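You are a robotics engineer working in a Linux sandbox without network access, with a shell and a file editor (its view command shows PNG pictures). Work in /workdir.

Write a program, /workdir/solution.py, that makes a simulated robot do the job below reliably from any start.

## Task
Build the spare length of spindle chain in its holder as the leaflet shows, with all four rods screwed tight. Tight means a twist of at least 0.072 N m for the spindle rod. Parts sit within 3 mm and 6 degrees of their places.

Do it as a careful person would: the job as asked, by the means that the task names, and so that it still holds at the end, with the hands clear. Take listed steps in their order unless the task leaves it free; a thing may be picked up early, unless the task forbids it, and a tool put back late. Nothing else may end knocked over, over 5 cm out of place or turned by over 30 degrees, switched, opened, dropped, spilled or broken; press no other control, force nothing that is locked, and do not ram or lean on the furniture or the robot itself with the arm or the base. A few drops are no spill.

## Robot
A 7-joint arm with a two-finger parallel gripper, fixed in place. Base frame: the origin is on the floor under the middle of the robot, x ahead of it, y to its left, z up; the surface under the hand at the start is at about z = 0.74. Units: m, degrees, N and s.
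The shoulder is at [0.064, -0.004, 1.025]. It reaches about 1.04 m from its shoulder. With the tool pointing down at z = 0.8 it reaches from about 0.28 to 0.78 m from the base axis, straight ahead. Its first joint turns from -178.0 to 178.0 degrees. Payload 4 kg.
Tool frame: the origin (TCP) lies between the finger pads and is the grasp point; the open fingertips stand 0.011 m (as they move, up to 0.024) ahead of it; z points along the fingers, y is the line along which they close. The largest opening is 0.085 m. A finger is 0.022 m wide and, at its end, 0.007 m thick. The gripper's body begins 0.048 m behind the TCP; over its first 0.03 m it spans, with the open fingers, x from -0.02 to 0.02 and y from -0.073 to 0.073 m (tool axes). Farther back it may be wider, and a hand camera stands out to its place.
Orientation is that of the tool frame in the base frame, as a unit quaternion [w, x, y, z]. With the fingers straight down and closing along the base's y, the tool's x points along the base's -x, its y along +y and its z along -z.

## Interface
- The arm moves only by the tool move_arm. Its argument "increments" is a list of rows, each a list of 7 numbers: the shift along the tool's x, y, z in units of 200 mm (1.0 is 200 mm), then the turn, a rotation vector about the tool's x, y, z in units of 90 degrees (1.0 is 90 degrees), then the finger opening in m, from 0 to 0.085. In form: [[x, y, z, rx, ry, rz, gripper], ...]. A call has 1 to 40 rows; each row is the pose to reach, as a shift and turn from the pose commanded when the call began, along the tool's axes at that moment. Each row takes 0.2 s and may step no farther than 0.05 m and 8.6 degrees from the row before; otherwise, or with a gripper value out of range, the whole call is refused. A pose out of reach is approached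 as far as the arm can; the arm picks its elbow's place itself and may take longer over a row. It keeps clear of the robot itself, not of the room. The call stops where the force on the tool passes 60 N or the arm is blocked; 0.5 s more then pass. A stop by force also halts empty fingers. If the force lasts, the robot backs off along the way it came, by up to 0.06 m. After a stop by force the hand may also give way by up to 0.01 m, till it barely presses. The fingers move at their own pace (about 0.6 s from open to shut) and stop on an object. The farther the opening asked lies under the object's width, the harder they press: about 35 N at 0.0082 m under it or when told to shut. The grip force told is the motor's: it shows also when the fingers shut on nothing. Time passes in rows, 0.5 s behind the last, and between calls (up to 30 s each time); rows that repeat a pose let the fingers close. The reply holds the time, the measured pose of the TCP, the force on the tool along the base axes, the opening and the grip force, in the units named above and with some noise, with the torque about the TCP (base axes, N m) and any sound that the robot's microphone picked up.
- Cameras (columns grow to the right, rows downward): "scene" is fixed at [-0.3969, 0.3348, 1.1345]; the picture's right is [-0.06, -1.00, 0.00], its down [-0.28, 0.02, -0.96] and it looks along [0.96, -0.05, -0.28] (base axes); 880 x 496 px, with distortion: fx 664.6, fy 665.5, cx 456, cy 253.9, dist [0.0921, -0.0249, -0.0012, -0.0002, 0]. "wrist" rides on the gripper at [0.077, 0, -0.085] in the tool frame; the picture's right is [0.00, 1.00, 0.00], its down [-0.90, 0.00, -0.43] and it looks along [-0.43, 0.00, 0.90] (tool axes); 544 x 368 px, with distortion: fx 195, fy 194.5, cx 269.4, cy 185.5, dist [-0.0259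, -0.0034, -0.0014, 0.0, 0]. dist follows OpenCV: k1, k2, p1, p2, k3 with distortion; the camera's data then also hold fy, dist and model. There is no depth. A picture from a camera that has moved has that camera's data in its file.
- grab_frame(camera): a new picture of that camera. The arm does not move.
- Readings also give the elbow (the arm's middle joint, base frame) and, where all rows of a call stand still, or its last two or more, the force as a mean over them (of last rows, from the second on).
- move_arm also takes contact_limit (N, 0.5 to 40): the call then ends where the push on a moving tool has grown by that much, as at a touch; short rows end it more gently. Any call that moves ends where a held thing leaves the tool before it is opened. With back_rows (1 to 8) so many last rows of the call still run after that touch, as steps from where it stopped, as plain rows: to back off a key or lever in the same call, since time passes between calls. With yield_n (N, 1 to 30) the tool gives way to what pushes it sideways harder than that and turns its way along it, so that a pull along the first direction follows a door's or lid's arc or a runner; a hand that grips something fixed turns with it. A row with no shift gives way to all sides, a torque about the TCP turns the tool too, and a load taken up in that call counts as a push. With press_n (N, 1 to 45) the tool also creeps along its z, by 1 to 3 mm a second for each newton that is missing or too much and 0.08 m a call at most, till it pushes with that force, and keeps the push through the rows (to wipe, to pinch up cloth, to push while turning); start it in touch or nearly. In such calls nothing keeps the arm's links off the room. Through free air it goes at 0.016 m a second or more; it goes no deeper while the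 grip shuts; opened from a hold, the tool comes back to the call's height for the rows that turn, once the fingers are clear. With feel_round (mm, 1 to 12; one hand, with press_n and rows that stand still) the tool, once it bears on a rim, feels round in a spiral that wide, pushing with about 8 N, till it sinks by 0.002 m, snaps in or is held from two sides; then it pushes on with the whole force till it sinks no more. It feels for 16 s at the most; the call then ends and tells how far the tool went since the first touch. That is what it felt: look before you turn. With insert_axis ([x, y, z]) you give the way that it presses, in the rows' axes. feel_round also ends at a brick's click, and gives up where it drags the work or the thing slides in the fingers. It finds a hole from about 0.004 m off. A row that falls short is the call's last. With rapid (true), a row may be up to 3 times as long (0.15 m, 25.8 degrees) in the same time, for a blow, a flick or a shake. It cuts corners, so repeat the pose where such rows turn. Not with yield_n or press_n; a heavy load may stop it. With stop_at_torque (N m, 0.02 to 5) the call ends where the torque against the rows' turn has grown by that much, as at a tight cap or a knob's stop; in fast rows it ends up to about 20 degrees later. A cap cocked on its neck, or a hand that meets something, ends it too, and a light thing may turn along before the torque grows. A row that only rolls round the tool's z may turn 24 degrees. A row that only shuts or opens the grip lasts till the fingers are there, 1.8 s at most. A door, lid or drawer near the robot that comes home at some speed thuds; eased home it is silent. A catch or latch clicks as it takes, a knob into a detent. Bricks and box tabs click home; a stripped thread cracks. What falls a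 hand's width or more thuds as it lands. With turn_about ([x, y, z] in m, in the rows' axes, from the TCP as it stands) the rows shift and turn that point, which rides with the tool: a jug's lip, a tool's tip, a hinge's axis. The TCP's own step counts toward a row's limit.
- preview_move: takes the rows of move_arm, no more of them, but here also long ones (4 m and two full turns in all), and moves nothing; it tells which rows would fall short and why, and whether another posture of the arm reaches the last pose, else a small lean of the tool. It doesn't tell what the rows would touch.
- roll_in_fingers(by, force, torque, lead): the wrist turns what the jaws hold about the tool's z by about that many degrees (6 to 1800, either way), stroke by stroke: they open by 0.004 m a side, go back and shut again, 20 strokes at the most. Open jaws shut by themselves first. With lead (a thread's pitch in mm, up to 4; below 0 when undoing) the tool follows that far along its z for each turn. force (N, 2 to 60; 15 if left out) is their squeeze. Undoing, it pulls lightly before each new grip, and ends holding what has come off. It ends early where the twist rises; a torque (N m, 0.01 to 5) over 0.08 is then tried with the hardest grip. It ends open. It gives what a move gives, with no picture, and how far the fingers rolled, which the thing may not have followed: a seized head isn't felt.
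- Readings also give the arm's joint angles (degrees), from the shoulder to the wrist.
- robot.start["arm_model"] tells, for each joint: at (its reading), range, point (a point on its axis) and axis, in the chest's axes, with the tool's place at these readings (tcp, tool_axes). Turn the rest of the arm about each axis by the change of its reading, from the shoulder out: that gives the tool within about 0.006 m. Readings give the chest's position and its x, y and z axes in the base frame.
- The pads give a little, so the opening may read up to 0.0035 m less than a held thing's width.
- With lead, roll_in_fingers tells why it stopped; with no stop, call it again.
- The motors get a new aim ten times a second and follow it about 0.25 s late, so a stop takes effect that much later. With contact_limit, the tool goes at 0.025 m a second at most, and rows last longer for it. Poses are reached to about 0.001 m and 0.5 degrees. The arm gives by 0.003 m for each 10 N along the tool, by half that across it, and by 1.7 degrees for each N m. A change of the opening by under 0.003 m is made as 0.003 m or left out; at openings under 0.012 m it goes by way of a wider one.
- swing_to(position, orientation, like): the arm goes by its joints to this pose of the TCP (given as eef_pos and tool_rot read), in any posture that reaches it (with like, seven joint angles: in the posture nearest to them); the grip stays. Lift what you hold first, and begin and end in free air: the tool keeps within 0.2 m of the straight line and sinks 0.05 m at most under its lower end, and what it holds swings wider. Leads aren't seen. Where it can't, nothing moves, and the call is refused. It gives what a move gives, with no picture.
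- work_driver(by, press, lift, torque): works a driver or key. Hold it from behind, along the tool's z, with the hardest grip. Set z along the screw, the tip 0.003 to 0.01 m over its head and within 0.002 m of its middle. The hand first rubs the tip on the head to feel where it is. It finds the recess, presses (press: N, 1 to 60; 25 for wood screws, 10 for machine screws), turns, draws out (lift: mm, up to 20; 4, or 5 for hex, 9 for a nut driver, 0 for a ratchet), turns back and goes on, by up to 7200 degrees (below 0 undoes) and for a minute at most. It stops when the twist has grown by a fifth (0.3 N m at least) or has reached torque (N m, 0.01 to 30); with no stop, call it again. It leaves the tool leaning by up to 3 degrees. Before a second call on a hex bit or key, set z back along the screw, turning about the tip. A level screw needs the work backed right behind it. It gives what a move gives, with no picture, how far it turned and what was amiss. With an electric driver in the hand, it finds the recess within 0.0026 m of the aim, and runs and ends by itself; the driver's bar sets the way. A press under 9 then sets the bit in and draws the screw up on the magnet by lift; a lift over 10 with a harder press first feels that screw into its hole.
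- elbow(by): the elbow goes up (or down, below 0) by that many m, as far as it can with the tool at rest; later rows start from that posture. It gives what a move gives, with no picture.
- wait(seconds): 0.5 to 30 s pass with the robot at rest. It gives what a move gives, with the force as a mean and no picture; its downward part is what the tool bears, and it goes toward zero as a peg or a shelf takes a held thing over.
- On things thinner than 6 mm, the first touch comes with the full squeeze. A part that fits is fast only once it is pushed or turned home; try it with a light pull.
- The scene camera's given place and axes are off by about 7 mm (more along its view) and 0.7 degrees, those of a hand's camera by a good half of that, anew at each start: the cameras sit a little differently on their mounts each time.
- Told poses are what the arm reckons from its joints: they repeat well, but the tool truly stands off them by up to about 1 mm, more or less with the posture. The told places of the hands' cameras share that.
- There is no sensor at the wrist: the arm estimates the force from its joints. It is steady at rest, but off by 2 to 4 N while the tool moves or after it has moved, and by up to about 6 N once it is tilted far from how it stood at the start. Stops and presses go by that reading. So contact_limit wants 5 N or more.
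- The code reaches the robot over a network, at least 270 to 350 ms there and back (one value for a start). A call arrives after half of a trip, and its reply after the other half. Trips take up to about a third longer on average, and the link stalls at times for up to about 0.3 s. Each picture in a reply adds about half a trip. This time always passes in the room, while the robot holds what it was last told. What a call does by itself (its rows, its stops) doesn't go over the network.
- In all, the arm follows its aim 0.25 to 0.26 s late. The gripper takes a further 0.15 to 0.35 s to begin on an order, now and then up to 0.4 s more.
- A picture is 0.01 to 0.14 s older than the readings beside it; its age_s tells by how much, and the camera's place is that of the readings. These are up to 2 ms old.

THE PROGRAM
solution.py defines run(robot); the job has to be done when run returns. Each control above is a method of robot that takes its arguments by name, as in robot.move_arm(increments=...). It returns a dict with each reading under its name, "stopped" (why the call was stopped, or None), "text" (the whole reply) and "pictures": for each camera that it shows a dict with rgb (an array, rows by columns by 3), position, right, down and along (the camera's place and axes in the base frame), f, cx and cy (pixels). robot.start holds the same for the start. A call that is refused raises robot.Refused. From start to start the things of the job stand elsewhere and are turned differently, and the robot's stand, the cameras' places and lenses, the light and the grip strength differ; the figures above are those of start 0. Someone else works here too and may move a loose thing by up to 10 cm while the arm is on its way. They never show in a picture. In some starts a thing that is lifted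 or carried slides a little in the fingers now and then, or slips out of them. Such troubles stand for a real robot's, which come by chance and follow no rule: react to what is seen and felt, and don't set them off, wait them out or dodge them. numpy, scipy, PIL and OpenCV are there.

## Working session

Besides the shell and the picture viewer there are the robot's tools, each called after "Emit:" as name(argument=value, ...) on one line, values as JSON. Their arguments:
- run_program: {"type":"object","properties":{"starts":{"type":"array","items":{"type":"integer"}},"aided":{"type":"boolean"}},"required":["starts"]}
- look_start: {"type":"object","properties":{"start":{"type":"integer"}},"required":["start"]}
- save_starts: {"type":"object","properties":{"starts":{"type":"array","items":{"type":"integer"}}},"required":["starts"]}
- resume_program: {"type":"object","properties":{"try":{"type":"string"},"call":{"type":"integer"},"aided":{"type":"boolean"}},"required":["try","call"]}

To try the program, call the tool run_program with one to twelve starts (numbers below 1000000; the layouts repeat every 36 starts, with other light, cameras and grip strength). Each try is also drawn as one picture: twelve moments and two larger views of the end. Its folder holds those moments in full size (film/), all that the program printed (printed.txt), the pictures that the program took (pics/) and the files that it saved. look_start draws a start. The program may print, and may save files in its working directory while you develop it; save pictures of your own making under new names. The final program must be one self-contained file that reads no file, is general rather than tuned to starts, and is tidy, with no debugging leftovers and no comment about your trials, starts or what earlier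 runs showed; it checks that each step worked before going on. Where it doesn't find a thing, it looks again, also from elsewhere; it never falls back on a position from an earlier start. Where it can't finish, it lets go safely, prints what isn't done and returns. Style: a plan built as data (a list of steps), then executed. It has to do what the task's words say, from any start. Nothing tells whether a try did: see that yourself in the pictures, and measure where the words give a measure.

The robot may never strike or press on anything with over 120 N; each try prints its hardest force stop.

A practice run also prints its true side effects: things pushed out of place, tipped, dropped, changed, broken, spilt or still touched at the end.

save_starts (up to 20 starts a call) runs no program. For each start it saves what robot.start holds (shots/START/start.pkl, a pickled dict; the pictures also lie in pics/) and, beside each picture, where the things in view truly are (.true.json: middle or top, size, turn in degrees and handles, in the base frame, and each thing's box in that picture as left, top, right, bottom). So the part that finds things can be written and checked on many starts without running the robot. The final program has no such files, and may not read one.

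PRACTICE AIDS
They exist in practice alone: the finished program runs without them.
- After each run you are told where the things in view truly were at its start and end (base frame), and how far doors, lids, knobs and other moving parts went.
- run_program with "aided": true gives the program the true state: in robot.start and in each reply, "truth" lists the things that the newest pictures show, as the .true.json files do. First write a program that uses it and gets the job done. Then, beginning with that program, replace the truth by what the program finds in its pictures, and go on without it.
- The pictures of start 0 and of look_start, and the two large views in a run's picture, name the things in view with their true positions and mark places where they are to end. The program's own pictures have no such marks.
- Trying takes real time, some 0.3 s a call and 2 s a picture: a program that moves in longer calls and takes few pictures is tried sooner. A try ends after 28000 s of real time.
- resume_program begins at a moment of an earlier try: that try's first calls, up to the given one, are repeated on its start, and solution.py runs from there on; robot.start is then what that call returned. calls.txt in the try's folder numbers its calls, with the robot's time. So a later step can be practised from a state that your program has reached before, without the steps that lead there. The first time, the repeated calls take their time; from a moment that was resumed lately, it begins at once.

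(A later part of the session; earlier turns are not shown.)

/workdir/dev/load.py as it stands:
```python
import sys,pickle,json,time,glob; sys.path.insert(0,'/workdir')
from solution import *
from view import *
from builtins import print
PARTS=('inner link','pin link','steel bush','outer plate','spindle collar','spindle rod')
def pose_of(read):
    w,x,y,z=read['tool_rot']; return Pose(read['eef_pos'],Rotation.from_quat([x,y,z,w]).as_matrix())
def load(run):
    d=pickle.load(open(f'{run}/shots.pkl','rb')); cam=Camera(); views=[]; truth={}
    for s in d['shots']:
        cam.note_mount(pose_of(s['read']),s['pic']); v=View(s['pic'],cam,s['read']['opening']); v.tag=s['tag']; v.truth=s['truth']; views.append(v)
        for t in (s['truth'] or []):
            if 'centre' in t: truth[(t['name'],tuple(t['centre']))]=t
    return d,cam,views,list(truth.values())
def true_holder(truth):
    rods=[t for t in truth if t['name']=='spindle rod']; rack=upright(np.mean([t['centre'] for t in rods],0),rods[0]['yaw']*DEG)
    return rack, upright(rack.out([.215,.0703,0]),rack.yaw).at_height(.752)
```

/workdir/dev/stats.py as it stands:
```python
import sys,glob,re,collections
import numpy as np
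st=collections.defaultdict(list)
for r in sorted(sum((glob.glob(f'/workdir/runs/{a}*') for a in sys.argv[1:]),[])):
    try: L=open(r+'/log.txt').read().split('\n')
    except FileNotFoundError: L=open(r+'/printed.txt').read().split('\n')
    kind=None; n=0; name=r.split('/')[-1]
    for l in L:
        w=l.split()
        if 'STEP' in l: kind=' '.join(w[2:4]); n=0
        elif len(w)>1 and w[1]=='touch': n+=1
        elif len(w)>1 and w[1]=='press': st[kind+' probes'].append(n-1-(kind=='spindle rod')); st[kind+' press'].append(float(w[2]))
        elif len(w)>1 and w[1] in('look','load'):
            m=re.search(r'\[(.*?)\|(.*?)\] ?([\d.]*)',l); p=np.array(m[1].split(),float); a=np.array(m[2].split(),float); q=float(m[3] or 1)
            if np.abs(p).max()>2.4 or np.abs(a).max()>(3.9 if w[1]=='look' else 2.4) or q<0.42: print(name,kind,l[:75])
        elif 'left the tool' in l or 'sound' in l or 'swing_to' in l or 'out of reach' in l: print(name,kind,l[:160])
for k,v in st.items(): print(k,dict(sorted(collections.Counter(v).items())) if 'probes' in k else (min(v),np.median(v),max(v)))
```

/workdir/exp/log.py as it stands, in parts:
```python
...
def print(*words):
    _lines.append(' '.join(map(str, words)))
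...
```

Emit:
run_program(starts=[417997,213954,501739,803858,92967,121445,668144,147046,467375])

```text
start 417997: the program ran to its end; ended at 1461 s after 469 calls; force stops 0; side effects: none; picture: runs/025_start417997/film.png
truly, at the start (base frame, m): inner link middle [0.479, 0.373, 0.748], turned 10.0 degrees; pin link middle [0.538, 0.317, 0.755], turned 77.0 degrees; steel bush middle [0.262, 0.216, 0.748], turned -68.0 degrees; outer plate middle [0.394, 0.437, 0.754], turned -46.0 degrees; pin link middle [0.305, 0.479, 0.755], turned -106.0 degrees; steel bush middle [0.513, 0.114, 0.748], turned -53.0 degrees; outer plate middle [0.416, 0.458, 0.754], turned -45.0 degrees; spindle collar middle [0.648, -0.018, 0.751], turned -118.0 degrees; spindle collar middle [0.337, 0.299, 0.751], turned -5.0 degrees; spindle collar middle [0.607, 0.314, 0.751], turned -77.0 degrees; spindle collar middle [0.63, 0.038, 0.751], turned 98.0 degrees; spindle rod middle [0.621, 0.235, 0.811], turned 135.0 degrees; spindle rod middle [0.655, 0.201, 0.811], turned 135.0 degrees; spindle rod middle [0.689, 0.167, 0.811], turned 135.0 degrees; spindle rod middle [0.723, 0.133, 0.811], turned 135.0 degrees; good cover middle [0.106, 0.785, 0.863], turned -72.0 degrees
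truly, at the end (base frame, m): inner link middle [0.47, 0.286, 0.763], turned -44.0 degrees; pin link middle [0.445, 0.311, 0.767], turned 135.0 degrees; steel bush middle [0.507, 0.249, 0.763], turned -159.0 degrees; outer plate middle [0.446, 0.31, 0.773], turned -45.0 degrees; pin link middle [0.495, 0.262, 0.767], turned -46.0 degrees; steel bush middle [0.433, 0.323, 0.763], turned -111.0 degrees; outer plate middle [0.495, 0.262, 0.773], turned -46.0 degrees; spindle collar middle [0.508, 0.248, 0.886], turned -142.0 degrees; spindle collar middle [0.458, 0.298, 0.886], turned -111.0 degrees; spindle collar middle [0.433, 0.323, 0.886], turned -157.0 degrees; spindle collar middle [0.483, 0.274, 0.886], turned 56.0 degrees; spindle rod middle [0.433, 0.323, 0.841], turned 142.0 degrees; spindle rod middle [0.458, 0.298, 0.841], turned 146.0 degrees; spindle rod middle [0.483, 0.274, 0.841], turned 174.0 degrees; spindle rod middle [0.507, 0.249, 0.841], turned 163.0 degrees; leaflet middle [0.76, 0.397, 0.873], turned -39.0 degrees
spindle collar at +52.5 mm: the part slipped out of the fingers
The chain is built and its rods are tight.

start 213954: the program ran to its end; ended at 1500 s after 497 calls; force stops 0; side effects: none; picture: runs/025_start213954/film.png
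truly, at the start (base frame, m): inner link middle [0.414, 0.549, 0.748], turned -101.0 degrees; pin link middle [0.402, 0.422, 0.755], turned 176.0 degrees; steel bush middle [0.669, 0.362, 0.748], turned -118.0 degrees; outer plate middle [0.489, 0.461, 0.754], turned -45.0 degrees; pin link middle [0.341, 0.373, 0.755], turned -167.0 degrees; steel bush middle [0.439, 0.361, 0.748], turned -15.0 degrees; outer plate middle [0.522, 0.494, 0.754], turned -45.0 degrees; spindle collar middle [0.543, 0.258, 0.751], turned 25.0 degrees; spindle collar middle [0.437, 0.183, 0.751], turned 38.0 degrees; spindle collar middle [0.62, 0.173, 0.751], turned -141.0 degrees; spindle collar middle [0.749, 0.153, 0.751], turned 90.0 degrees; spindle rod middle [0.727, 0.27, 0.811], turned 135.0 degrees; spindle rod middle [0.761, 0.236, 0.811], turned 135.0 degrees; spindle rod middle [0.795, 0.202, 0.811], turned 135.0 degrees; spindle rod middle [0.829, 0.168, 0.811], turned 135.0 degrees
truly, at the end (base frame, m): inner link middle [0.577, 0.321, 0.763], turned 136.0 degrees; pin link middle [0.552, 0.346, 0.767], turned 135.0 degrees; steel bush middle [0.614, 0.285, 0.763], turned -61.0 degrees; outer plate middle [0.552, 0.346, 0.773], turned -46.0 degrees; pin link middle [0.602, 0.297, 0.767], turned 135.0 degrees; steel bush middle [0.539, 0.358, 0.763], turned -112.0 degrees; outer plate middle [0.602, 0.297, 0.773], turned -45.0 degrees; spindle collar middle [0.589, 0.309, 0.886], turned 65.0 degrees; spindle collar middle [0.564, 0.333, 0.886], turned -34.0 degrees; spindle collar middle [0.539, 0.358, 0.886], turned 157.0 degrees; spindle collar middle [0.614, 0.284, 0.886], turned 24.0 degrees; spindle rod middle [0.539, 0.359, 0.841], turned 159.0 degrees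; spindle rod middle [0.564, 0.334, 0.841], turned 168.0 degrees; spindle rod middle [0.589, 0.309, 0.841], turned 164.0 degrees; spindle rod middle [0.614, 0.284, 0.841], turned 157.0 degrees; leaflet middle [0.811, 0.406, 0.873], turned -43.0 degrees
The chain is built and its rods are tight.

start 501739: the program ran to its end; ended at 1561 s after 533 calls; force stops 0; side effects: none; picture: runs/025_start501739/film.png
truly, at the start (base frame, m): inner link middle [0.284, 0.451, 0.748], turned 114.0 degrees; pin link middle [0.424, 0.327, 0.755], turned -11.0 degrees; steel bush middle [0.146, 0.468, 0.748], turned -162.0 degrees; outer plate middle [0.351, 0.536, 0.754], turned -44.0 degrees; pin link middle [0.372, 0.208, 0.755], turned 58.0 degrees; steel bush middle [0.346, 0.638, 0.748], turned 81.0 degrees; outer plate middle [0.377, 0.561, 0.754], turned -40.0 degrees; spindle collar middle [0.533, 0.436, 0.751], turned -30.0 degrees; spindle collar middle [0.654, 0.083, 0.751], turned 58.0 degrees; spindle collar middle [0.202, 0.351, 0.751], turned -111.0 degrees; spindle collar middle [0.517, 0.019, 0.751], turned -45.0 degrees; spindle rod middle [0.585, 0.341, 0.811], turned 135.0 degrees; spindle rod middle [0.619, 0.307, 0.811], turned 135.0 degrees; spindle rod middle [0.653, 0.273, 0.811], turned 135.0 degrees; spindle rod middle [0.687, 0.239, 0.811], turned 135.0 degrees
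truly, at the end (base frame, m): inner link middle [0.435, 0.393, 0.763], turned 136.0 degrees; steel bush middle [0.473, 0.356, 0.763], turned 65.0 degrees; outer plate middle [0.41, 0.417, 0.773], turned -45.0 degrees; steel bush middle [0.397, 0.43, 0.763], turned 128.0 degrees; outer plate middle [0.459, 0.368, 0.773], turned -44.0 degrees; spindle collar middle [0.397, 0.43, 0.886], turned 69.0 degrees; spindle collar middle [0.447, 0.381, 0.886], turned -1.0 degrees; spindle collar middle [0.422, 0.405, 0.886], turned -35.0 degrees; spindle collar middle [0.472, 0.355, 0.886], turned -135.0 degrees; spindle rod middle [0.397, 0.429, 0.841], turned 145.0 degrees; spindle rod middle [0.422, 0.405, 0.841], turned 145.0 degrees; spindle rod middle [0.447, 0.38, 0.841], turned 145.0 degrees; spindle rod middle [0.472, 0.356, 0.841], turned 159.0 degrees; leaflet middle [0.702, 0.546, 0.873], turned -50.0 degrees; sample cover middle [0.767, 0.131, 0.755], turned 45.0 degrees
truly, parts that move: brown mailer left inner wall turns from 90 (shut) to 0 (open) degrees: 0 at the start, 0 to 0 on the way, 0 at the end
The chain is built and its rods are tight.

start 803858: the program ran to its end; ended at 1504 s after 468 calls; force stops 0; side effects: none; picture: runs/025_start803858/film.png
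truly, at the start (base frame, m): inner link middle [0.466, 0.612, 0.748], turned 39.0 degrees; pin link middle [0.278, 0.747, 0.755], turned 170.0 degrees; steel bush middle [0.107, 0.549, 0.748], turned -116.0 degrees; outer plate middle [0.347, 0.607, 0.754], turned -44.0 degrees; pin link middle [0.246, 0.374, 0.755], turned -81.0 degrees; steel bush middle [0.342, 0.492, 0.748], turned -156.0 degrees; outer plate middle [0.38, 0.635, 0.754], turned -45.0 degrees; spindle collar middle [0.618, 0.25, 0.751], turned -121.0 degrees; spindle collar middle [0.546, 0.246, 0.751], turned 25.0 degrees; spindle collar middle [0.351, 0.37, 0.751], turned 50.0 degrees; spindle collar middle [0.386, 0.436, 0.751], turned 67.0 degrees; spindle rod middle [0.585, 0.412, 0.811], turned 135.0 degrees; spindle rod middle [0.619, 0.378, 0.811], turned 135.0 degrees; spindle rod middle [0.653, 0.344, 0.811], turned 135.0 degrees; spindle rod middle [0.687, 0.31, 0.811], turned 135.0 degrees
truly, at the end (base frame, m): inner link middle [0.435, 0.463, 0.763], turned 136.0 degrees; pin link middle [0.459, 0.439, 0.767], turned 134.0 degrees; steel bush middle [0.472, 0.426, 0.763], turned -115.0 degrees; outer plate middle [0.41, 0.487, 0.773], turned -46.0 degrees; pin link middle [0.41, 0.488, 0.767], turned -45.0 degrees; steel bush middle [0.397, 0.5, 0.763], turned -68.0 degrees; outer plate middle [0.459, 0.439, 0.773], turned -46.0 degrees; spindle collar middle [0.447, 0.452, 0.886], turned -17.0 degrees; spindle collar middle [0.422, 0.476, 0.886], turned 130.0 degrees; spindle collar middle [0.397, 0.501, 0.886], turned 140.0 degrees; spindle collar middle [0.471, 0.426, 0.886], turned 8.0 degrees; spindle rod middle [0.397, 0.5, 0.841], turned 127.0 degrees; spindle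 rod middle [0.422, 0.475, 0.841], turned 147.0 degrees; spindle rod middle [0.447, 0.451, 0.841], turned 144.0 degrees; spindle rod middle [0.472, 0.426, 0.841], turned 145.0 degrees; leaflet middle [0.661, 0.676, 0.873], turned -38.0 degrees
The chain is built and its rods are tight.

start 92967: the program ran to its end; ended at 843 s after 439 calls; force stops 0; side effects: none; picture: runs/025_start92967/film.png
truly, at the start (base frame, m): inner link middle [0.297, 0.367, 0.748], turned 57.0 degrees; pin link middle [0.214, 0.384, 0.755], turned -133.0 degrees; steel bush middle [0.406, 0.279, 0.748], turned -47.0 degrees; outer plate middle [0.321, 0.501, 0.754], turned -48.0 degrees; pin link middle [0.388, 0.228, 0.755], turned 33.0 degrees; steel bush middle [0.234, 0.484, 0.748], turned -54.0 degrees; outer plate middle [0.345, 0.529, 0.754], turned -45.0 degrees; spindle collar middle [0.488, 0.29, 0.751], turned -84.0 degrees; spindle collar middle [0.463, 0.441, 0.751], turned 156.0 degrees; spindle collar middle [0.443, 0.159, 0.751], turned -15.0 degrees; spindle collar middle [0.543, 0.378, 0.751], turned 13.0 degrees; spindle rod middle [0.55, 0.305, 0.811], turned 135.0 degrees; spindle rod middle [0.584, 0.272, 0.811], turned 135.0 degrees; spindle rod middle [0.618, 0.238, 0.811], turned 135.0 degrees; spindle rod middle [0.652, 0.204, 0.811], turned 135.0 degrees; leaflet middle [0.641, 0.518, 0.873], turned -42.0 degrees
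truly, at the end (base frame, m): inner link middle [0.39, 0.367, 0.766], turned 135.0 degrees; pin link middle [0.414, 0.342, 0.77], turned 135.0 degrees; steel bush middle [0.352, 0.404, 0.769], turned 41.0 degrees; outer plate middle [0.321, 0.501, 0.754], turned -48.0 degrees; pin link middle [0.365, 0.392, 0.772], turned -44.0 degrees; steel bush middle [0.234, 0.484, 0.748], turned -54.0 degrees; outer plate middle [0.345, 0.529, 0.754], turned -45.0 degrees; spindle collar middle [0.488, 0.29, 0.751], turned -84.0 degrees; spindle collar middle [0.463, 0.441, 0.751], turned 156.0 degrees; spindle collar middle [0.443, 0.159, 0.751], turned -15.0 degrees; spindle collar middle [0.543, 0.378, 0.751], turned 13.0 degrees; spindle rod middle [0.55, 0.305, 0.811], turned 135.0 degrees; spindle rod middle [0.584, 0.272, 0.811], turned 135.0 degrees; spindle rod middle [0.618, 0.238, 0.811], turned 135.0 degrees; spindle rod middle [0.652, 0.204, 0.811], turned 135.0 degrees; leaflet middle [0.641, 0.518, 0.873], turned -42.0 degrees
truly, parts that move: brown mailer left inner wall turns from 90 (shut) to 0 (open) degrees: 0 at the start, 0 to 0 on the way, 0 at the end
steel bush at -52.5 mm: the fingers missed the steel bush
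steel bush at -52.5 mm: the part slipped out of the fingers
steel bush at -52.5 mm: the steel bush is no longer where it was
steel bush at -52.5 mm: the steel bush is no longer where it was
steel bush at -52.5 mm: the steel bush is no longer where it was
steel bush at -52.5 mm: the steel bush is no longer where it was
steel bush at -52.5 mm: the steel bush is no longer where it was
steel bush at -52.5 mm: the steel bush is not in its place
Not done: steel bush at -52.5 mm, steel bush at +52.5 mm, outer plate at -35 mm, outer plate at +35 mm, spindle rod at -

start 121445: the program ran to its end; ended at 1502 s after 456 calls; force stops 0; side effects: none; picture: runs/025_start121445/film.png
truly, at the start (base frame, m): inner link middle [0.348, 0.273, 0.748], turned -25.0 degrees; pin link middle [0.507, 0.218, 0.755], turned 105.0 degrees; steel bush middle [0.387, 0.38, 0.748], turned 155.0 degrees; outer plate middle [0.464, 0.507, 0.754], turned -50.0 degrees; pin link middle [0.459, 0.348, 0.755], turned 130.0 degrees; steel bush middle [0.353, 0.481, 0.748], turned -148.0 degrees; outer plate middle [0.486, 0.529, 0.754], turned -45.0 degrees; spindle collar middle [0.381, 0.456, 0.751], turned 24.0 degrees; spindle collar middle [0.808, 0.147, 0.751], turned -130.0 degrees; spindle collar middle [0.547, 0.164, 0.751], turned 129.0 degrees; spindle collar middle [0.418, 0.271, 0.751], turned 118.0 degrees; spindle rod middle [0.692, 0.305, 0.811], turned 135.0 degrees; spindle rod middle [0.725, 0.272, 0.811], turned 135.0 degrees; spindle rod middle [0.759, 0.238, 0.811], turned 135.0 degrees; spindle rod middle [0.793, 0.204, 0.811], turned 135.0 degrees
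truly, at the end (base frame, m): inner link middle [0.541, 0.357, 0.763], turned -44.0 degrees; steel bush middle [0.504, 0.394, 0.763], turned 65.0 degrees; outer plate middle [0.516, 0.381, 0.773], turned -46.0 degrees; steel bush middle [0.579, 0.319, 0.763], turned 47.0 degrees; outer plate middle [0.566, 0.332, 0.773], turned -46.0 degrees; spindle collar middle [0.529, 0.368, 0.886], turned -80.0 degrees; spindle collar middle [0.579, 0.319, 0.886], turned 125.0 degrees; spindle collar middle [0.554, 0.344, 0.886], turned 67.0 degrees; spindle collar middle [0.504, 0.394, 0.886], turned 43.0 degrees; spindle rod middle [0.504, 0.394, 0.841], turned 144.0 degrees; spindle rod middle [0.528, 0.369, 0.841], turned 162.0 degrees; spindle rod middle [0.554, 0.345, 0.841], turned 160.0 degrees; spindle rod middle [0.578, 0.319, 0.841], turned 163.0 degrees; leaflet middle [0.782, 0.504, 0.873], turned -51.0 degrees
The chain is built and its rods are tight.

start 668144: the program ran to its end; ended at 1556 s after 517 calls; force stops 0; side effects: none; picture: runs/025_start668144/film.png
truly, at the start (base frame, m): inner link middle [0.233, 0.326, 0.748], turned 165.0 degrees; pin link middle [0.132, 0.419, 0.755], turned 82.0 degrees; steel bush middle [0.293, 0.355, 0.748], turned -167.0 degrees; outer plate middle [0.289, 0.541, 0.754], turned -39.0 degrees; pin link middle [0.393, 0.563, 0.755], turned 141.0 degrees; steel bush middle [0.183, 0.49, 0.748], turned -2.0 degrees; outer plate middle [0.31, 0.564, 0.754], turned -45.0 degrees; spindle collar middle [0.52, 0.442, 0.751], turned 94.0 degrees; spindle collar middle [0.444, 0.066, 0.751], turned -20.0 degrees; spindle collar middle [0.241, 0.445, 0.751], turned -7.0 degrees; spindle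 collar middle [0.314, 0.314, 0.751], turned -86.0 degrees; spindle rod middle [0.515, 0.341, 0.811], turned 135.0 degrees; spindle rod middle [0.549, 0.307, 0.811], turned 135.0 degrees; spindle rod middle [0.583, 0.273, 0.811], turned 135.0 degrees; spindle rod middle [0.617, 0.239, 0.811], turned 135.0 degrees; leaflet middle [0.649, 0.525, 0.873], turned -43.0 degrees
truly, at the end (base frame, m): inner link middle [0.364, 0.392, 0.763], turned -44.0 degrees; steel bush middle [0.326, 0.429, 0.763], turned -114.0 degrees; outer plate middle [0.339, 0.417, 0.773], turned -46.0 degrees; steel bush middle [0.401, 0.355, 0.763], turned 64.0 degrees; outer plate middle [0.389, 0.368, 0.773], turned -46.0 degrees; spindle collar middle [0.376, 0.38, 0.886], turned -130.0 degrees; spindle collar middle [0.4, 0.355, 0.886], turned 101.0 degrees; spindle collar middle [0.351, 0.405, 0.886], turned 83.0 degrees; spindle collar middle [0.326, 0.43, 0.886], turned 65.0 degrees; spindle rod middle [0.327, 0.429, 0.841], turned 145.0 degrees; spindle rod middle [0.351, 0.404, 0.841], turned 145.0 degrees; spindle rod middle [0.376, 0.381, 0.841], turned 144.0 degrees; spindle rod middle [0.401, 0.355, 0.841], turned 145.0 degrees; leaflet middle [0.649, 0.525, 0.873], turned -43.0 degrees
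truly, parts that move: brown mailer left inner wall turns from 90 (shut) to 0 (open) degrees: 0 at the start, 0 to 0 on the way, 0 at the end
steel bush at +52.5 mm: the steel bush is no longer where it was
outer plate at -35 mm: the part slipped out of the fingers
The chain is built and its rods are tight.

start 147046: the program ran to its end; ended at 1479 s after 474 calls; force stops 0; side effects: none; picture: runs/025_start147046/film.png
truly, at the start (base frame, m): inner link middle [0.377, 0.431, 0.748], turned -157.0 degrees; pin link middle [0.489, 0.607, 0.755], turned 153.0 degrees; steel bush middle [0.497, 0.165, 0.748], turned 13.0 degrees; outer plate middle [0.454, 0.426, 0.754], turned -45.0 degrees; pin link middle [0.402, 0.34, 0.755], turned -46.0 degrees; steel bush middle [0.377, 0.286, 0.748], turned -74.0 degrees; outer plate middle [0.486, 0.458, 0.754], turned -45.0 degrees; spindle collar middle [0.551, 0.033, 0.751], turned 7.0 degrees; spindle collar middle [0.535, 0.111, 0.751], turned -72.0 degrees; spindle collar middle [0.342, 0.256, 0.751], turned 133.0 degrees; spindle collar middle [0.562, -0.019, 0.751], turned 36.0 degrees; spindle rod middle [0.692, 0.235, 0.811], turned 135.0 degrees; spindle rod middle [0.725, 0.201, 0.811], turned 135.0 degrees; spindle rod middle [0.759, 0.167, 0.811], turned 135.0 degrees; spindle rod middle [0.793, 0.133, 0.811], turned 135.0 degrees; leaflet middle [0.714, 0.446, 0.873], turned -36.0 degrees
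truly, at the end (base frame, m): inner link middle [0.541, 0.286, 0.763], turned 136.0 degrees; steel bush middle [0.504, 0.323, 0.763], turned -47.0 degrees; outer plate middle [0.516, 0.31, 0.773], turned -45.0 degrees; steel bush middle [0.579, 0.249, 0.763], turned -154.0 degrees; outer plate middle [0.566, 0.262, 0.773], turned -46.0 degrees; spindle collar middle [0.554, 0.274, 0.886], turned -37.0 degrees; spindle collar middle [0.504, 0.323, 0.886], turned -131.0 degrees; spindle collar middle [0.529, 0.298, 0.886], turned 43.0 degrees; spindle collar middle [0.579, 0.249, 0.886], turned -59.0 degrees; spindle rod middle [0.504, 0.323, 0.841], turned 175.0 degrees; spindle rod middle [0.529, 0.298, 0.841], turned 172.0 degrees; spindle rod middle [0.554, 0.274, 0.841], turned 166.0 degrees; spindle rod middle [0.578, 0.249, 0.841], turned 167.0 degrees; leaflet middle [0.719, 0.444, 0.873], turned -37.0 degrees
truly, parts that move: brown mailer left inner wall turns from 90 (shut) to 0 (open) degrees: 0 at the start, 0 to 0 on the way, 0 at the end
The chain is built and its rods are tight.

start 467375: the program ran to its end; ended at 1513 s after 463 calls; force stops 0; side effects: none; picture: runs/025_start467375/film.png
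truly, at the start (base frame, m): inner link middle [0.425, 0.274, 0.748], turned 41.0 degrees; pin link middle [0.564, 0.125, 0.755], turned -157.0 degrees; steel bush middle [0.343, 0.457, 0.748], turned -170.0 degrees; outer plate middle [0.454, 0.496, 0.754], turned -45.0 degrees; pin link middle [0.379, 0.414, 0.755], turned 169.0 degrees; steel bush middle [0.22, 0.466, 0.748], turned -53.0 degrees; outer plate middle [0.481, 0.524, 0.754], turned -42.0 degrees; spindle collar middle [0.652, 0.245, 0.751], turned -18.0 degrees; spindle collar middle [0.722, 0.08, 0.751], turned -70.0 degrees; spindle collar middle [0.343, 0.327, 0.751], turned 102.0 degrees; spindle collar middle [0.582, 0.217, 0.751], turned -155.0 degrees; spindle rod middle [0.692, 0.305, 0.811], turned 135.0 degrees; spindle rod middle [0.725, 0.272, 0.811], turned 135.0 degrees; spindle rod middle [0.759, 0.238, 0.811], turned 135.0 degrees; spindle rod middle [0.793, 0.204, 0.811], turned 135.0 degrees
truly, at the end (base frame, m): inner link middle [0.541, 0.357, 0.763], turned -44.0 degrees; steel bush middle [0.504, 0.394, 0.763], turned 84.0 degrees; outer plate middle [0.516, 0.381, 0.773], turned -45.0 degrees; steel bush middle [0.579, 0.32, 0.763], turned 126.0 degrees; outer plate middle [0.566, 0.332, 0.773], turned -46.0 degrees; spindle collar middle [0.529, 0.369, 0.886], turned -93.0 degrees; spindle collar middle [0.578, 0.32, 0.886], turned -113.0 degrees; spindle collar middle [0.554, 0.345, 0.886], turned 15.0 degrees; spindle collar middle [0.504, 0.394, 0.886], turned 129.0 degrees; spindle rod middle [0.504, 0.394, 0.841], turned 146.0 degrees; spindle rod middle [0.528, 0.369, 0.841], turned 166.0 degrees; spindle rod middle [0.554, 0.345, 0.841], turned 163.0 degrees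; spindle rod middle [0.578, 0.32, 0.841], turned 156.0 degrees; leaflet middle [0.788, 0.443, 0.873], turned -49.0 degrees; sample cover middle [0.873, 0.095, 0.755], turned 45.0 degrees
The chain is built and its rods are tight.
```

```bash
cd /workdir; cut -c1-200 runs/025_start92967/log.txt | head -120
```

```text
 29 STEP pin link at -35 mm
   32 look [0.8 -0.2 0.0|0.0 0.0 -0.1] 0.8722 41 0 11 88
   34 reach False [-0.0 -0.3 0.0|-0.2 -0.0 -0.2] 1.599
   35 grip 0.0408 31.1
   36 load [0.1 -0.1 0.0|-0.0 -0.0 -0.4] 0.972
   39 load [-0.2 -0.0 -0.0|0.1 0.5 0.3] 0.9907
   39 holder [-0.1 0.3 0.0|0.0 0.0 -0.1] 0.9923
   42 touch True [0.2 -0.2 6.2|0.2 0.0 -0.1]
   43 slid [-0.3 -0.8 -0.2|-0.1 -0.0 -0.2] [-3.1, 1.7, 3.9]
   51 touch True [-0.0 -0.5 1.2|-0.1 -0.0 -0.1]
   51 press -0.473 0.0276
 52 STEP pin link at +35 mm
   54 look [0.2 -0.9 0.0|0.0 0.0 0.2] 0.8089 41 0 11 69
   59 reach False [0.2 0.0 0.1|0.0 0.1 0.4] 1.599
   60 grip 0.0408 30.5
   61 load [-0.5 -0.0 0.0|0.0 -0.0 0.1] 0.9907
   64 load [-0.1 0.1 0.0|-0.0 0.5 0.1] 0.9907
   64 holder [0.1 0.4 0.0|0.0 0.0 -0.1] 1
   69 touch True [-0.1 -0.2 8.9|0.0 0.2 0.1]
   77 touch True [0.0 -0.4 1.1|0.1 -0.2 -0.2]
   77 press -0.373 0.0276
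 78 STEP inner link at +0 mm
   80 look [-0.2 0.2 0.0|0.0 0.0 0.2] 0.8212 14 0 12 0
   82 reach False [-0.1 -0.4 0.4|-0.3 -0.0 0.3] 0.349
   83 grip 0.0137 30.7
   84 load [0.2 0.0 0.0|0.0 -0.0 -0.4] 0.7711
   87 load [-0.1 -0.2 0.1|-0.0 0.1 0.7] 0.9033
   87 holder [-0.3 -0.1 0.0|0.0 0.0 -0.0] 0.9897
   92 touch False [0.2 -0.3 23.0|0.1 0.2 0.1]
   100 touch True [0.1 0.4 1.0|0.2 -0.2 0.1]
   100 press -0.2851 0.0072
 101 STEP steel bush at -52.5 mm
   103 look [-0.1 -0.1 0.0|0.0 0.0 0.0] 1 13 0 10 6
   106 reach False [0.1 0.2 0.8|0.1 0.1 -0.2] 0.3052
   107 grip 0 23.6
steel bush at -52.5 mm: the fingers missed the steel bush
 108 STEP steel bush at -52.5 mm
   126 stock False [([0.345, 0.26, 0.741], 0.66, 0, 0), ([0.234, 0.483, 0.741], 0.63, 0, 0)]
   128 look [-0.5 0.0 0.0|0.0 0.0 0.0] 1 13 0 12 3
   130 reach False [0.8 -0.1 0.2|-0.1 -0.0 -0.0] 0.3052
   131 grip 0.0127 30.7
   132 load [-0.2 0.2 0.0|0.0 0.0 -0.0] 1
   135 load [-0.1 -0.1 0.1|0.1 0.7 -0.0] 1
   135 holder [0.1 -0.1 0.0|0.0 0.0 0.0] 1
   137 touch False [-0.4 -0.0 27.5|-0.1 0.0 -0.2]
   145 touch True [0.7 0.2 1.0|-0.2 -0.2 0.1]
   145 press -0.296 0.0055
  ! 146 move_arm stopped in row 1: the held thing left the tool; the commanded pose is now the measured one [] [34.8, 41.9, -28.7, 92.6, 24.0, 51.7, 62.4]
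steel bush at -52.5 mm: the part slipped out of the fingers
 146 STEP steel bush at -52.5 mm
   194 stock True [([0.234, 0.483, 0.741], 0.65, 0, 0)]
   200 touch True [0.2 0.4 -3.4|-0.1 0.0 0.1]
   200 press 4.104 0.0091
   205 touch True [0.0 0.2 -3.2|0.3 0.2 0.1]
   205 press 3.904 0.0091
   208 look [1.3 2.4 0.0|0.0 0.0 0.0] 0.2864 13 0 4 38
steel bush at -52.5 mm: the steel bush is no longer where it was
 208 STEP steel bush at -52.5 mm
   226 stock True [([0.234, 0.483, 0.741], 0.67, 0, 0)]
   230 touch True [0.5 0.2 -3.2|0.0 0.1 -0.0]
   230 press 3.904 0.0096
   238 touch True [1.0 0.0 -3.6|0.0 0.1 0.1]
   238 press 4.304 0.0096
   241 look [-0.9 2.2 0.0|0.0 0.0 0.0] 0.3652 13 0 2 -53
steel bush at -52.5 mm: the steel bush is no longer where it was
 241 STEP steel bush at -52.5 mm
   289 stock True [([0.234, 0.483, 0.741], 0.67, 0, 0)]
   296 touch True [0.6 -0.3 -3.0|-0.0 0.3 -0.0]
   296 press 3.704 0.0091
   304 touch True [0.8 0.2 -3.4|0.1 -0.1 -0.0]
   304 press 4.104 0.0091
   307 look [-1.3 -0.5 0.0|0.0 0.0 0.0] 0.4917 13 0 -2 67
steel bush at -52.5 mm: the steel bush is no longer where it was
 307 STEP steel bush at -52.5 mm
   325 stock True [([0.234, 0.483, 0.741], 0.67, 0, 0)]
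   329 touch True [0.4 0.8 -3.5|0.3 0.0 -0.0]
   329 press 4.204 0.0079
   337 touch True [0.8 0.1 -3.4|-0.1 0.0 -0.1]
   337 press 4.104 0.0079
   341 look [-3.6 -0.3 0.0|0.0 0.0 0.0] 0.4601 13 0 -5 -83
steel bush at -52.5 mm: the steel bush is no longer where it was
 341 STEP steel bush at -52.5 mm
   389 stock True [([0.234, 0.483, 0.741], 0.67, 0, 0)]
   396 touch True [0.3 -0.1 -3.5|0.1 -0.0 -0.0]
   396 press 4.204 0.0084
   404 touch True [0.1 0.9 -3.8|-0.1 0.0 -0.1]
   404 press 4.504 0.0084
   407 look [-1.7 -0.2 0.0|0.0 0.0 0.0] 0.4875 13 0 -4 97
steel bush at -52.5 mm: the steel bush is no longer where it was
 407 STEP steel bush at -52.5 mm
   425 stock True [([0.234, 0.483, 0.741], 0.68, 0, 0)]
   432 touch True [0.5 0.4 -3.2|-0.1 0.3 -0.0]
   432 press 3.904 0.0101
   437 touch False [-0.2 -0.1 7.1|0.1 -0.1 0.1]
   437 press -6.396 0.0101
steel bush at -52.5 mm: the steel bush is not in its place
Not done: steel bush at -52.5 mm, steel bush at +52.5 mm, outer plate at -35 mm, outer plate at +35 mm, spindle rod at -52.5 mm, spindle rod at -17.5 mm, spindle rod at +17.5 mm, spindle rod at +52.5 
```

```bash
cd /workdir; python3 dev/stats.py 025_; cat dev/show.py
```

```text
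025_start147046 spindle rod    239 look [0.7 -2.8 0.0|0.0 0.0 0.0] 0.978 6 10 10 -2
025_start213954 None   ! 4 swing_to None [] [22.8, -0.6, 24.3, 90.6, 0.0, 90.1, 0.4]
025_start213954 pin link    60 look [2.8 -2.0 0.0|0.0 0.0 -0.7] 0.8013 41 0 11 50
025_start417997 spindle collar   ! 428 move_arm stopped in row 8: the held thing left the tool; the commanded pose is now the measured one [] [18.4, 34.0, 10.2, 77.0, -5.7, 69.7, -30.3]
025_start467375 None   ! 4 swing_to None [] [-23.6, 1.0, -37.2, 89.2, 0.8, 89.8, -0.2]
025_start668144 outer plate   ! 217 move_arm stopped in row 1: the held thing left the tool; the commanded pose is now the measured one [] [34.6, 47.7, -36.0, 92.6, 33.9, 51.1, 51.4]
025_start92967 steel bush   ! 146 move_arm stopped in row 1: the held thing left the tool; the commanded pose is now the measured one [] [34.8, 41.9, -28.7, 92.6, 24.0, 51.7, 62.4]
025_start92967 steel bush    208 look [1.3 2.4 0.0|0.0 0.0 0.0] 0.2864 13 0 4 38
025_start92967 steel bush    241 look [-0.9 2.2 0.0|0.0 0.0 0.0] 0.3652 13 0 2 -53
025_start92967 steel bush    341 look [-3.6 -0.3 0.0|0.0 0.0 0.0] 0.4601 13 0 -5 -83
pin link probes {1: 18}
pin link press (-0.473, np.float64(0.2705), 1.295)
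inner link probes {1: 7, 2: 2}
inner link press (-0.606, np.float64(-0.1417), 0.6832)
steel bush probes {0: 6, 1: 20, 2: 2, 4: 1}
steel bush press (-6.396, np.float64(0.7422), 4.504)
outer plate probes {0: 1, 1: 14, 2: 1, 5: 2}
outer plate press (-0.706, np.float64(-0.0243815), 0.9832)
spindle rod probes {1: 30, 3: 1, 4: 1}
spindle rod press (-0.8619, np.float64(-0.022999500000000003), 1.027)
spindle collar probes {1: 29, 4: 1, 5: 2}
spindle collar press (-0.8234, np.float64(0.08285000000000001), 1.066)
"""show.py run n1 n2 ... : crops round the tool for the pictures taken at these calls"""
from load import *
run=sys.argv[1]; d=pickle.load(open(glob.glob(f'runs/{run}*')[0]+'/shots.pkl','rb'))
ims=[]
for s in d['shots']:
    if str(s['n']) in sys.argv[2:]:
        im=crop(s['pic']['rgb'],270,200,200,190,2.6); cv2.putText(im,'%d %s'%(s['n'],s['tag']),(4,16),0,.55,(255,255,0),2); ims.append(im)
        tcp=np.array(s['read']['eef_pos'])
        print(s['n'],tcp,[(t['name'],t['centre'],t['yaw'],t['tilt']) for t in s['truth'] or [] if 'centre' in t and length((t['centre']-tcp)[:2])<.025])
sheet(ims,3,'pics/a.png')
```

```bash
cd /workdir; grep -n -B8 -A22 "! 217" runs/025_start668144/log.txt | cut -c1-170; echo; grep -h -A1 "touch" runs/025_*/log.txt | grep press | awk '{print $4}' | sort -n | uniq -c | head -50; for d in runs/024_* runs/025_*; do awk '/STEP/{k=$3" "$4} / press /{if(k=="steel bush") printf "%s ", $NF}' $d/log.txt; done; echo; sed -n 135,150p runs/025_start92967/calls.txt
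```

```text
64-   185 holder [0.4 -0.4 0.0|0.0 0.0 0.1] 0.9914
65-   190 touch True [0.7 0.9 0.1|0.2 0.0 0.2]
66-   196 touch True [0.6 -1.0 0.1|0.2 0.0 0.2]
67-   202 touch True [0.8 -1.3 0.4|-0.0 0.2 -0.3]
68-   208 touch True [0.9 -0.1 0.1|-0.2 0.0 0.1]
69-   211 touch False [-0.7 0.1 5.4|-0.2 0.0 0.1]
70-   216 touch True [0.3 -0.3 0.4|-0.1 0.1 -0.0]
71-   216 press 0.2832 0.0144
72:  ! 217 move_arm stopped in row 1: the held thing left the tool; the commanded pose is now the measured one [] [34.6, 47.7, -36.0, 92.6, 33.9, 51.1, 51.4]
73-outer plate at -35 mm: the part slipped out of the fingers
74- 217 STEP outer plate at -35 mm
75-   235 stock True [([0.31, 0.564, 0.752], 0.77, 0, 0)]
76-   242 touch True [0.5 0.3 -0.3|0.2 0.2 -0.0]
77-   242 press 0.9832 0.0066
78-   250 touch True [-0.2 0.2 -0.2|-0.1 -0.2 -0.0]
79-   250 press 0.8832 0.0066
80- 251 STEP outer plate at +35 mm
81-   253 look [0.3 -0.7 0.0|0.0 0.0 -0.4] 0.8375 49 0 12 -21
82-   258 reach False [0.4 -0.2 0.3|-0.0 -0.3 -0.2] 2.018
83-   259 grip 0.0491 33
84-   260 load [-0.4 0.0 -0.0|0.0 0.0 -0.0] 0.6941
85-   263 load [-0.2 0.0 0.0|-0.0 0.8 0.2] 0.9574
86-   263 holder [-0.2 0.3 0.0|0.0 0.0 -0.1] 0.9828
87-   268 touch False [-0.1 -0.5 5.4|-0.0 0.4 0.3]
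88-   273 touch True [0.2 0.2 -0.3|-0.2 0.1 -0.3]
89-   273 press 0.9832 0.002
90- 274 STEP spindle rod at -52.5 mm
91-   276 look [-1.2 -0.8 0.0|0.0 0.0 0.0] 0.9126 6 0 12 -7
92-   278 reach False [-0.2 -0.2 0.2|-0.4 -0.1 0.2] 0
93-   279 grip 0.0066 32.6
94-   282 load [0.1 -0.4 -0.0|-0.1 0.1 -0.0] 0.9083

     32 0
      1 0.0019
      1 0.002
      1 0.0024
      1 0.0055
      4 0.0066
      1 0.0067
      1 0.0068
      2 0.007
      1 0.0071
      6 0.0072
      1 0.0076
      2 0.0079
      1 0.0082
      8 0.0084
      1 0.0085
      4 0.0086
      1 0.0088
      2 0.0089
      4 0.009
      4 0.0091
      1 0.0095
      5 0.0096
      2 0.0101
      1 0.0115
      1 0.0117
     11 0.012
     15 0.0121
      2 0.0124
      2 0.0125
      1 0.0144
      2 0.0276
      2 0.0277
      2 0.0283
      6 0.0284
      6 0.0285
0.0085 0.0085 0.0088 0.0088 0.0084 0.0097 0.0087 0.0084 0.0084 0.0095 0.0096 0.0096 0.0084 0.0092 0.0091 0.0096 0.0091 0.0091 0.0088 0.0085 0.0084 0.0084 0.0092 0.0088 0.0085 0.0095 0.0096 0.0084 0.0086 0.009 0.0086 0.0086 0.0096 0.0096 0.0084 0.0084 0.009 0.0086 0.0084 0.0084 0.0055 0.0091 0.0091 0.0096 0.0096 0.0091 0.0091 0.0079 0.0079 0.0084 0.0084 0.0101 0.0101 
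135 254.8 s grab_frame
136 256.3 s move_arm
137 260.1 s move_arm
138 261.6 s move_arm
139 262.9 s move_arm
140 264.5 s move_arm
141 265.6 s move_arm
142 266.7 s move_arm
143 267.7 s move_arm
144 268.8 s move_arm
145 273.8 s move_arm
146 274.9 s move_arm
147 276.2 s move_arm
148 277.4 s move_arm
149 280.3 s move_arm
150 280.6 s grab_frame
```

```bash
cd /workdir/dev; python3 show.py 025_start92967 135 208 241 307 341 407
```

```text
135 [0.3613 0.3938 0.8286] []
208 [0.362  0.3938 0.8353] []
241 [0.3626 0.3932 0.8352] []
307 [0.363  0.393  0.8347] []
341 [0.3624 0.393  0.8352] []
407 [0.3615 0.3928 0.835 ] []
```

View /workdir/dev/pics/a.png

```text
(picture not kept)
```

```bash
cd /workdir; cat > solution.py <<'E'
def run(robot):
    print('start', robot.start['opening'], robot.start['eef_pos'], robot.start['finger_force'])
    print(robot.start.get('text'))
    for i in range(3):
        r = robot.wait(seconds=0.5); print('wait', r['opening'], r['finger_force'])
E
cp -r src backup/src_v6
```

```text
(no output)
```

Emit:
resume_program(try="runs/025_start92967", call=144)

```text
start 92967: the program ran to its end; ended at 273 s after 3 calls; force stops 0; side effects: none; picture: runs/026_start92967/film.png
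truly, at the start (base frame, m): inner link middle [0.297, 0.367, 0.748], turned 57.0 degrees; pin link middle [0.214, 0.384, 0.755], turned -133.0 degrees; steel bush middle [0.406, 0.279, 0.748], turned -47.0 degrees; outer plate middle [0.321, 0.501, 0.754], turned -48.0 degrees; pin link middle [0.388, 0.228, 0.755], turned 33.0 degrees; steel bush middle [0.234, 0.484, 0.748], turned -54.0 degrees; outer plate middle [0.345, 0.529, 0.754], turned -45.0 degrees; spindle collar middle [0.488, 0.29, 0.751], turned -84.0 degrees; spindle collar middle [0.463, 0.441, 0.751], turned 156.0 degrees; spindle collar middle [0.443, 0.159, 0.751], turned -15.0 degrees; spindle collar middle [0.543, 0.378, 0.751], turned 13.0 degrees; spindle rod middle [0.55, 0.305, 0.811], turned 135.0 degrees; spindle rod middle [0.584, 0.272, 0.811], turned 135.0 degrees; spindle rod middle [0.618, 0.238, 0.811], turned 135.0 degrees; spindle rod middle [0.652, 0.204, 0.811], turned 135.0 degrees; leaflet middle [0.641, 0.518, 0.873], turned -42.0 degrees
truly, at the end (base frame, m): inner link middle [0.399, 0.357, 0.763], turned 135.0 degrees; pin link middle [0.424, 0.333, 0.767], turned 136.0 degrees; steel bush middle [0.362, 0.394, 0.763], turned 51.0 degrees; outer plate middle [0.321, 0.501, 0.754], turned -48.0 degrees; pin link middle [0.374, 0.382, 0.767], turned -45.0 degrees; steel bush middle [0.234, 0.484, 0.748], turned -54.0 degrees; outer plate middle [0.345, 0.529, 0.754], turned -45.0 degrees; spindle collar middle [0.488, 0.29, 0.751], turned -84.0 degrees; spindle collar middle [0.463, 0.441, 0.751], turned 156.0 degrees; spindle collar middle [0.443, 0.159, 0.751], turned -15.0 degrees; spindle collar middle [0.543, 0.378, 0.751], turned 13.0 degrees; spindle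 rod middle [0.55, 0.305, 0.811], turned 135.0 degrees; spindle rod middle [0.584, 0.272, 0.811], turned 135.0 degrees; spindle rod middle [0.618, 0.238, 0.811], turned 135.0 degrees; spindle rod middle [0.652, 0.204, 0.811], turned 135.0 degrees; leaflet middle [0.641, 0.518, 0.873], turned -42.0 degrees
start 0.0101 [0.3626, 0.393, 0.8299] 0.1
time_s: 268.8
eef_pos: [0.3626, 0.393, 0.8299]
tool_rot: [0.001, 0.385, 0.923, 0.0]
ft_force: [-0.9, 1.0, 1.7]
torque: [-0.17, -0.17, -0.01]
opening: 0.0101
finger_force: 0.1
joint angles: [35.1, 42.6, -28.1, 92.9, 24.4, 50.7, 62.1]
elbow: [0.295, 0.1578, 1.3369]
joints allow a turn about the tool's z of: [310.0, -140.0]
chest position: [0.0, -0.0, 1.025]
chest axes: [[1.0, 0.0, 0.0], [0.0, 1.0, 0.0], [0.0, 0.0, 1.0]]
wait 0.0101 0.0
wait 0.0101 0.2
wait 0.0101 0.1
```

```bash
cd /workdir; cat > solution.py <<'E'
def run(robot):
    def mv(dz, g, n=1, **kw):
        r = robot.move_arm(increments=[[0, 0, dz * (i + 1) / n / 0.2, 0, 0, 0, g] for i in range(n)], **kw)
        return r
    mv(-0.04, 0.009)
    for g in (0.009, 0.008, 0.012):
        mv(0, 0.019, 4)
        out = []
        for i in range(10):
            r = mv(0.002 * (-1) ** i, g); out.append('%.1f' % (r['opening'] * 1e3))
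        print(g, 'plain', *out)
        out = []
        for i in range(6):
            r = mv(0.02 * (-1) ** i, g, 10, contact_limit=8); out.append('%.1f' % (r['opening'] * 1e3))
        print(g, 'contact', *out)
    mv(0, 0.019, 4)
    mv(0.04, 0.009, 2)
    for g in (0.009, 0.009, 0.009, 0.009, 0.009, 0.009):
        a = mv(0, g)
        r = mv(0.04, g, 20, contact_limit=8)
        w = robot.wait(seconds=0.5)
        u = mv(-0.002, g)
        v = mv(-0.03, g)
        print('press', *['%.1f/%.0f' % (x['opening'] * 1e3, x['finger_force']) for x in (a, r, w, u, v)], r['eef_pos'][2], r['stopped'], u['stopped'], v['stopped'])
E
```

```text
(no output)
```

Emit:
resume_program(try="runs/025_start92967", call=144)

```text
start 92967: the program ran to its end; ended at 422 s after 84 calls; force stops 0; side effects: none; picture: runs/027_start92967/film.png
truly, at the start (base frame, m): inner link middle [0.297, 0.367, 0.748], turned 57.0 degrees; pin link middle [0.214, 0.384, 0.755], turned -133.0 degrees; steel bush middle [0.406, 0.279, 0.748], turned -47.0 degrees; outer plate middle [0.321, 0.501, 0.754], turned -48.0 degrees; pin link middle [0.388, 0.228, 0.755], turned 33.0 degrees; steel bush middle [0.234, 0.484, 0.748], turned -54.0 degrees; outer plate middle [0.345, 0.529, 0.754], turned -45.0 degrees; spindle collar middle [0.488, 0.29, 0.751], turned -84.0 degrees; spindle collar middle [0.463, 0.441, 0.751], turned 156.0 degrees; spindle collar middle [0.443, 0.159, 0.751], turned -15.0 degrees; spindle collar middle [0.543, 0.378, 0.751], turned 13.0 degrees; spindle rod middle [0.55, 0.305, 0.811], turned 135.0 degrees; spindle rod middle [0.584, 0.272, 0.811], turned 135.0 degrees; spindle rod middle [0.618, 0.238, 0.811], turned 135.0 degrees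; spindle rod middle [0.652, 0.204, 0.811], turned 135.0 degrees; leaflet middle [0.641, 0.518, 0.873], turned -42.0 degrees
truly, at the end (base frame, m): inner link middle [0.399, 0.357, 0.763], turned 135.0 degrees; pin link middle [0.424, 0.333, 0.767], turned 136.0 degrees; steel bush middle [0.361, 0.394, 0.763], turned 51.0 degrees; outer plate middle [0.321, 0.501, 0.754], turned -48.0 degrees; pin link middle [0.374, 0.382, 0.767], turned -45.0 degrees; steel bush middle [0.234, 0.484, 0.748], turned -54.0 degrees; outer plate middle [0.345, 0.529, 0.754], turned -45.0 degrees; spindle collar middle [0.488, 0.29, 0.751], turned -84.0 degrees; spindle collar middle [0.463, 0.441, 0.751], turned 156.0 degrees; spindle collar middle [0.443, 0.159, 0.751], turned -15.0 degrees; spindle collar middle [0.543, 0.378, 0.751], turned 13.0 degrees; spindle rod middle [0.55, 0.305, 0.811], turned 135.0 degrees; spindle rod middle [0.584, 0.272, 0.811], turned 135.0 degrees; spindle rod middle [0.618, 0.238, 0.811], turned 135.0 degrees; spindle rod middle [0.652, 0.204, 0.811], turned 135.0 degrees; leaflet middle [0.641, 0.518, 0.873], turned -42.0 degrees
0.009 plain 9.6 9.6 9.6 9.6 9.6 9.6 9.6 9.6 9.6 9.6
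0.009 contact 9.6 9.6 9.6 9.6 9.6 9.6
0.008 plain 7.2 7.2 7.2 7.2 7.2 7.2 7.2 7.2 7.2 7.2
0.008 contact 7.2 7.2 7.2 7.2 7.2 7.2
0.012 plain 12.5 12.5 12.5 12.5 12.5 12.5 12.5 12.5 12.5 12.5
0.012 contact 12.5 12.5 12.5 12.5 12.5 12.5
press 8.9/0 8.9/0 8.9/0 8.9/0 8.9/0 0.7957 stopped in row 20: the force on the tool changed by as much as was asked; the commanded pose now lies on the row's line, as far along as the tool got None None
press 8.9/0 8.9/0 8.9/0 8.9/0 8.9/0 0.7959 stopped in row 19: the force on the tool changed by as much as was asked; the commanded pose now lies on the row's line, as far along as the tool got None None
press 8.9/0 8.9/0 8.9/0 8.9/0 8.9/0 0.7958 stopped in row 19: the force on the tool changed by as much as was asked; the commanded pose now lies on the row's line, as far along as the tool got None None
press 8.9/0 8.9/0 8.9/1 8.9/0 8.9/0 0.7957 stopped in row 20: the force on the tool changed by as much as was asked; the commanded pose now lies on the row's line, as far along as the tool got None None
press 8.9/0 8.9/0 8.9/0 8.9/0 8.9/0 0.7958 stopped in row 20: the force on the tool changed by as much as was asked; the commanded pose now lies on the row's line, as far along as the tool got None None
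press 8.9/0 8.9/0 8.9/0 8.9/0 8.9/0 0.7958 stopped in row 19: the force on the tool changed by as much as was asked; the commanded pose now lies on the row's line, as far along as the tool got None None
```

```bash
cd /workdir; cat > solution.py <<'E'
def run(robot):
    print(robot.start.get('text'))
    robot.grab_frame(camera='wrist')
    for i in range(3):
        r = robot.wait(seconds=0.5); print('wait', r['opening'], r['finger_force'], r['ft_force'], r['eef_pos'])
    for dz, g in ((-0.001, 0.009), (-0.001, 0.009), (0, 0.013), (-0.03, 0.013)):
        r = robot.move_arm(increments=[[0, 0, dz / 0.2, 0, 0, 0, g]]); print(dz, g, r['opening'], r['finger_force'], r['ft_force'], r['eef_pos'], r['stopped'])
E
```

```text
(no output)
```

Emit:
resume_program(try="runs/025_start92967", call=145)

```text
start 92967: the program ran to its end; ended at 284 s after 8 calls; force stops 0; side effects: none; picture: runs/028_start92967/film.png
truly, at the start (base frame, m): inner link middle [0.297, 0.367, 0.748], turned 57.0 degrees; pin link middle [0.214, 0.384, 0.755], turned -133.0 degrees; steel bush middle [0.406, 0.279, 0.748], turned -47.0 degrees; outer plate middle [0.321, 0.501, 0.754], turned -48.0 degrees; pin link middle [0.388, 0.228, 0.755], turned 33.0 degrees; steel bush middle [0.234, 0.484, 0.748], turned -54.0 degrees; outer plate middle [0.345, 0.529, 0.754], turned -45.0 degrees; spindle collar middle [0.488, 0.29, 0.751], turned -84.0 degrees; spindle collar middle [0.463, 0.441, 0.751], turned 156.0 degrees; spindle collar middle [0.443, 0.159, 0.751], turned -15.0 degrees; spindle collar middle [0.543, 0.378, 0.751], turned 13.0 degrees; spindle rod middle [0.55, 0.305, 0.811], turned 135.0 degrees; spindle rod middle [0.584, 0.272, 0.811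], turned 135.0 degrees; spindle rod middle [0.618, 0.238, 0.811], turned 135.0 degrees; spindle rod middle [0.652, 0.204, 0.811], turned 135.0 degrees; leaflet middle [0.641, 0.518, 0.873], turned -42.0 degrees
truly, at the end (base frame, m): inner link middle [0.399, 0.357, 0.763], turned 136.0 degrees; pin link middle [0.424, 0.332, 0.767], turned 136.0 degrees; steel bush middle [0.362, 0.394, 0.763], turned 51.0 degrees; outer plate middle [0.321, 0.501, 0.754], turned -48.0 degrees; pin link middle [0.374, 0.382, 0.767], turned -45.0 degrees; steel bush middle [0.234, 0.484, 0.748], turned -54.0 degrees; outer plate middle [0.345, 0.529, 0.754], turned -45.0 degrees; spindle collar middle [0.488, 0.29, 0.751], turned -84.0 degrees; spindle collar middle [0.463, 0.441, 0.751], turned 156.0 degrees; spindle collar middle [0.443, 0.159, 0.751], turned -15.0 degrees; spindle collar middle [0.543, 0.378, 0.751], turned 13.0 degrees; spindle rod middle [0.55, 0.305, 0.811], turned 135.0 degrees; spindle rod middle [0.584, 0.272, 0.811], turned 135.0 degrees; spindle rod middle [0.618, 0.238, 0.811], turned 135.0 degrees; spindle rod middle [0.652, 0.204, 0.811], turned 135.0 degrees; leaflet middle [0.641, 0.518, 0.873], turned -42.0 degrees
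time_s: 273.8
eef_pos: [0.3618, 0.3939, 0.7962]
tool_rot: [0.002, 0.384, 0.923, 0.001]
ft_force: [-0.8, 2.7, 1.3]
torque: [-0.4, -0.24, -0.07]
opening: 0.0055
finger_force: 4.5
joint angles: [36.3, 45.6, -26.4, 94.5, 26.4, 46.1, 60.4]
elbow: [0.304, 0.1718, 1.3209]
joints allow a turn about the tool's z of: [310.0, -140.0]
chest position: [0.0, -0.0, 1.025]
chest axes: [[1.0, 0.0, 0.0], [0.0, 1.0, 0.0], [0.0, 0.0, 1.0]]
stopped in row 20: the force on the tool changed by as much as was asked; the commanded pose now lies on the row's line, as far along as the tool got
wait 0.0055 5.0 [-0.7, 3.1, 1.6] [0.3618, 0.3939, 0.7961]
wait 0.0055 4.4 [-0.6, 3.2, 1.7] [0.3618, 0.3939, 0.7961]
wait 0.0055 4.7 [-0.6, 3.1, 1.7] [0.3618, 0.3938, 0.7961]
-0.001 0.009 0.0055 4.8 [-1.1, 3.7, 1.2] [0.362, 0.3934, 0.7962] None
-0.001 0.009 0.006 4.8 [2.5, 1.6, -0.3] [0.3617, 0.3929, 0.7982] None
0 0.013 0.0127 0.1 [-1.1, 1.1, -0.7] [0.3616, 0.3928, 0.7983] None
-0.03 0.013 0.0127 0.0 [-0.2, 0.5, -0.7] [0.3611, 0.3931, 0.8285] None
```

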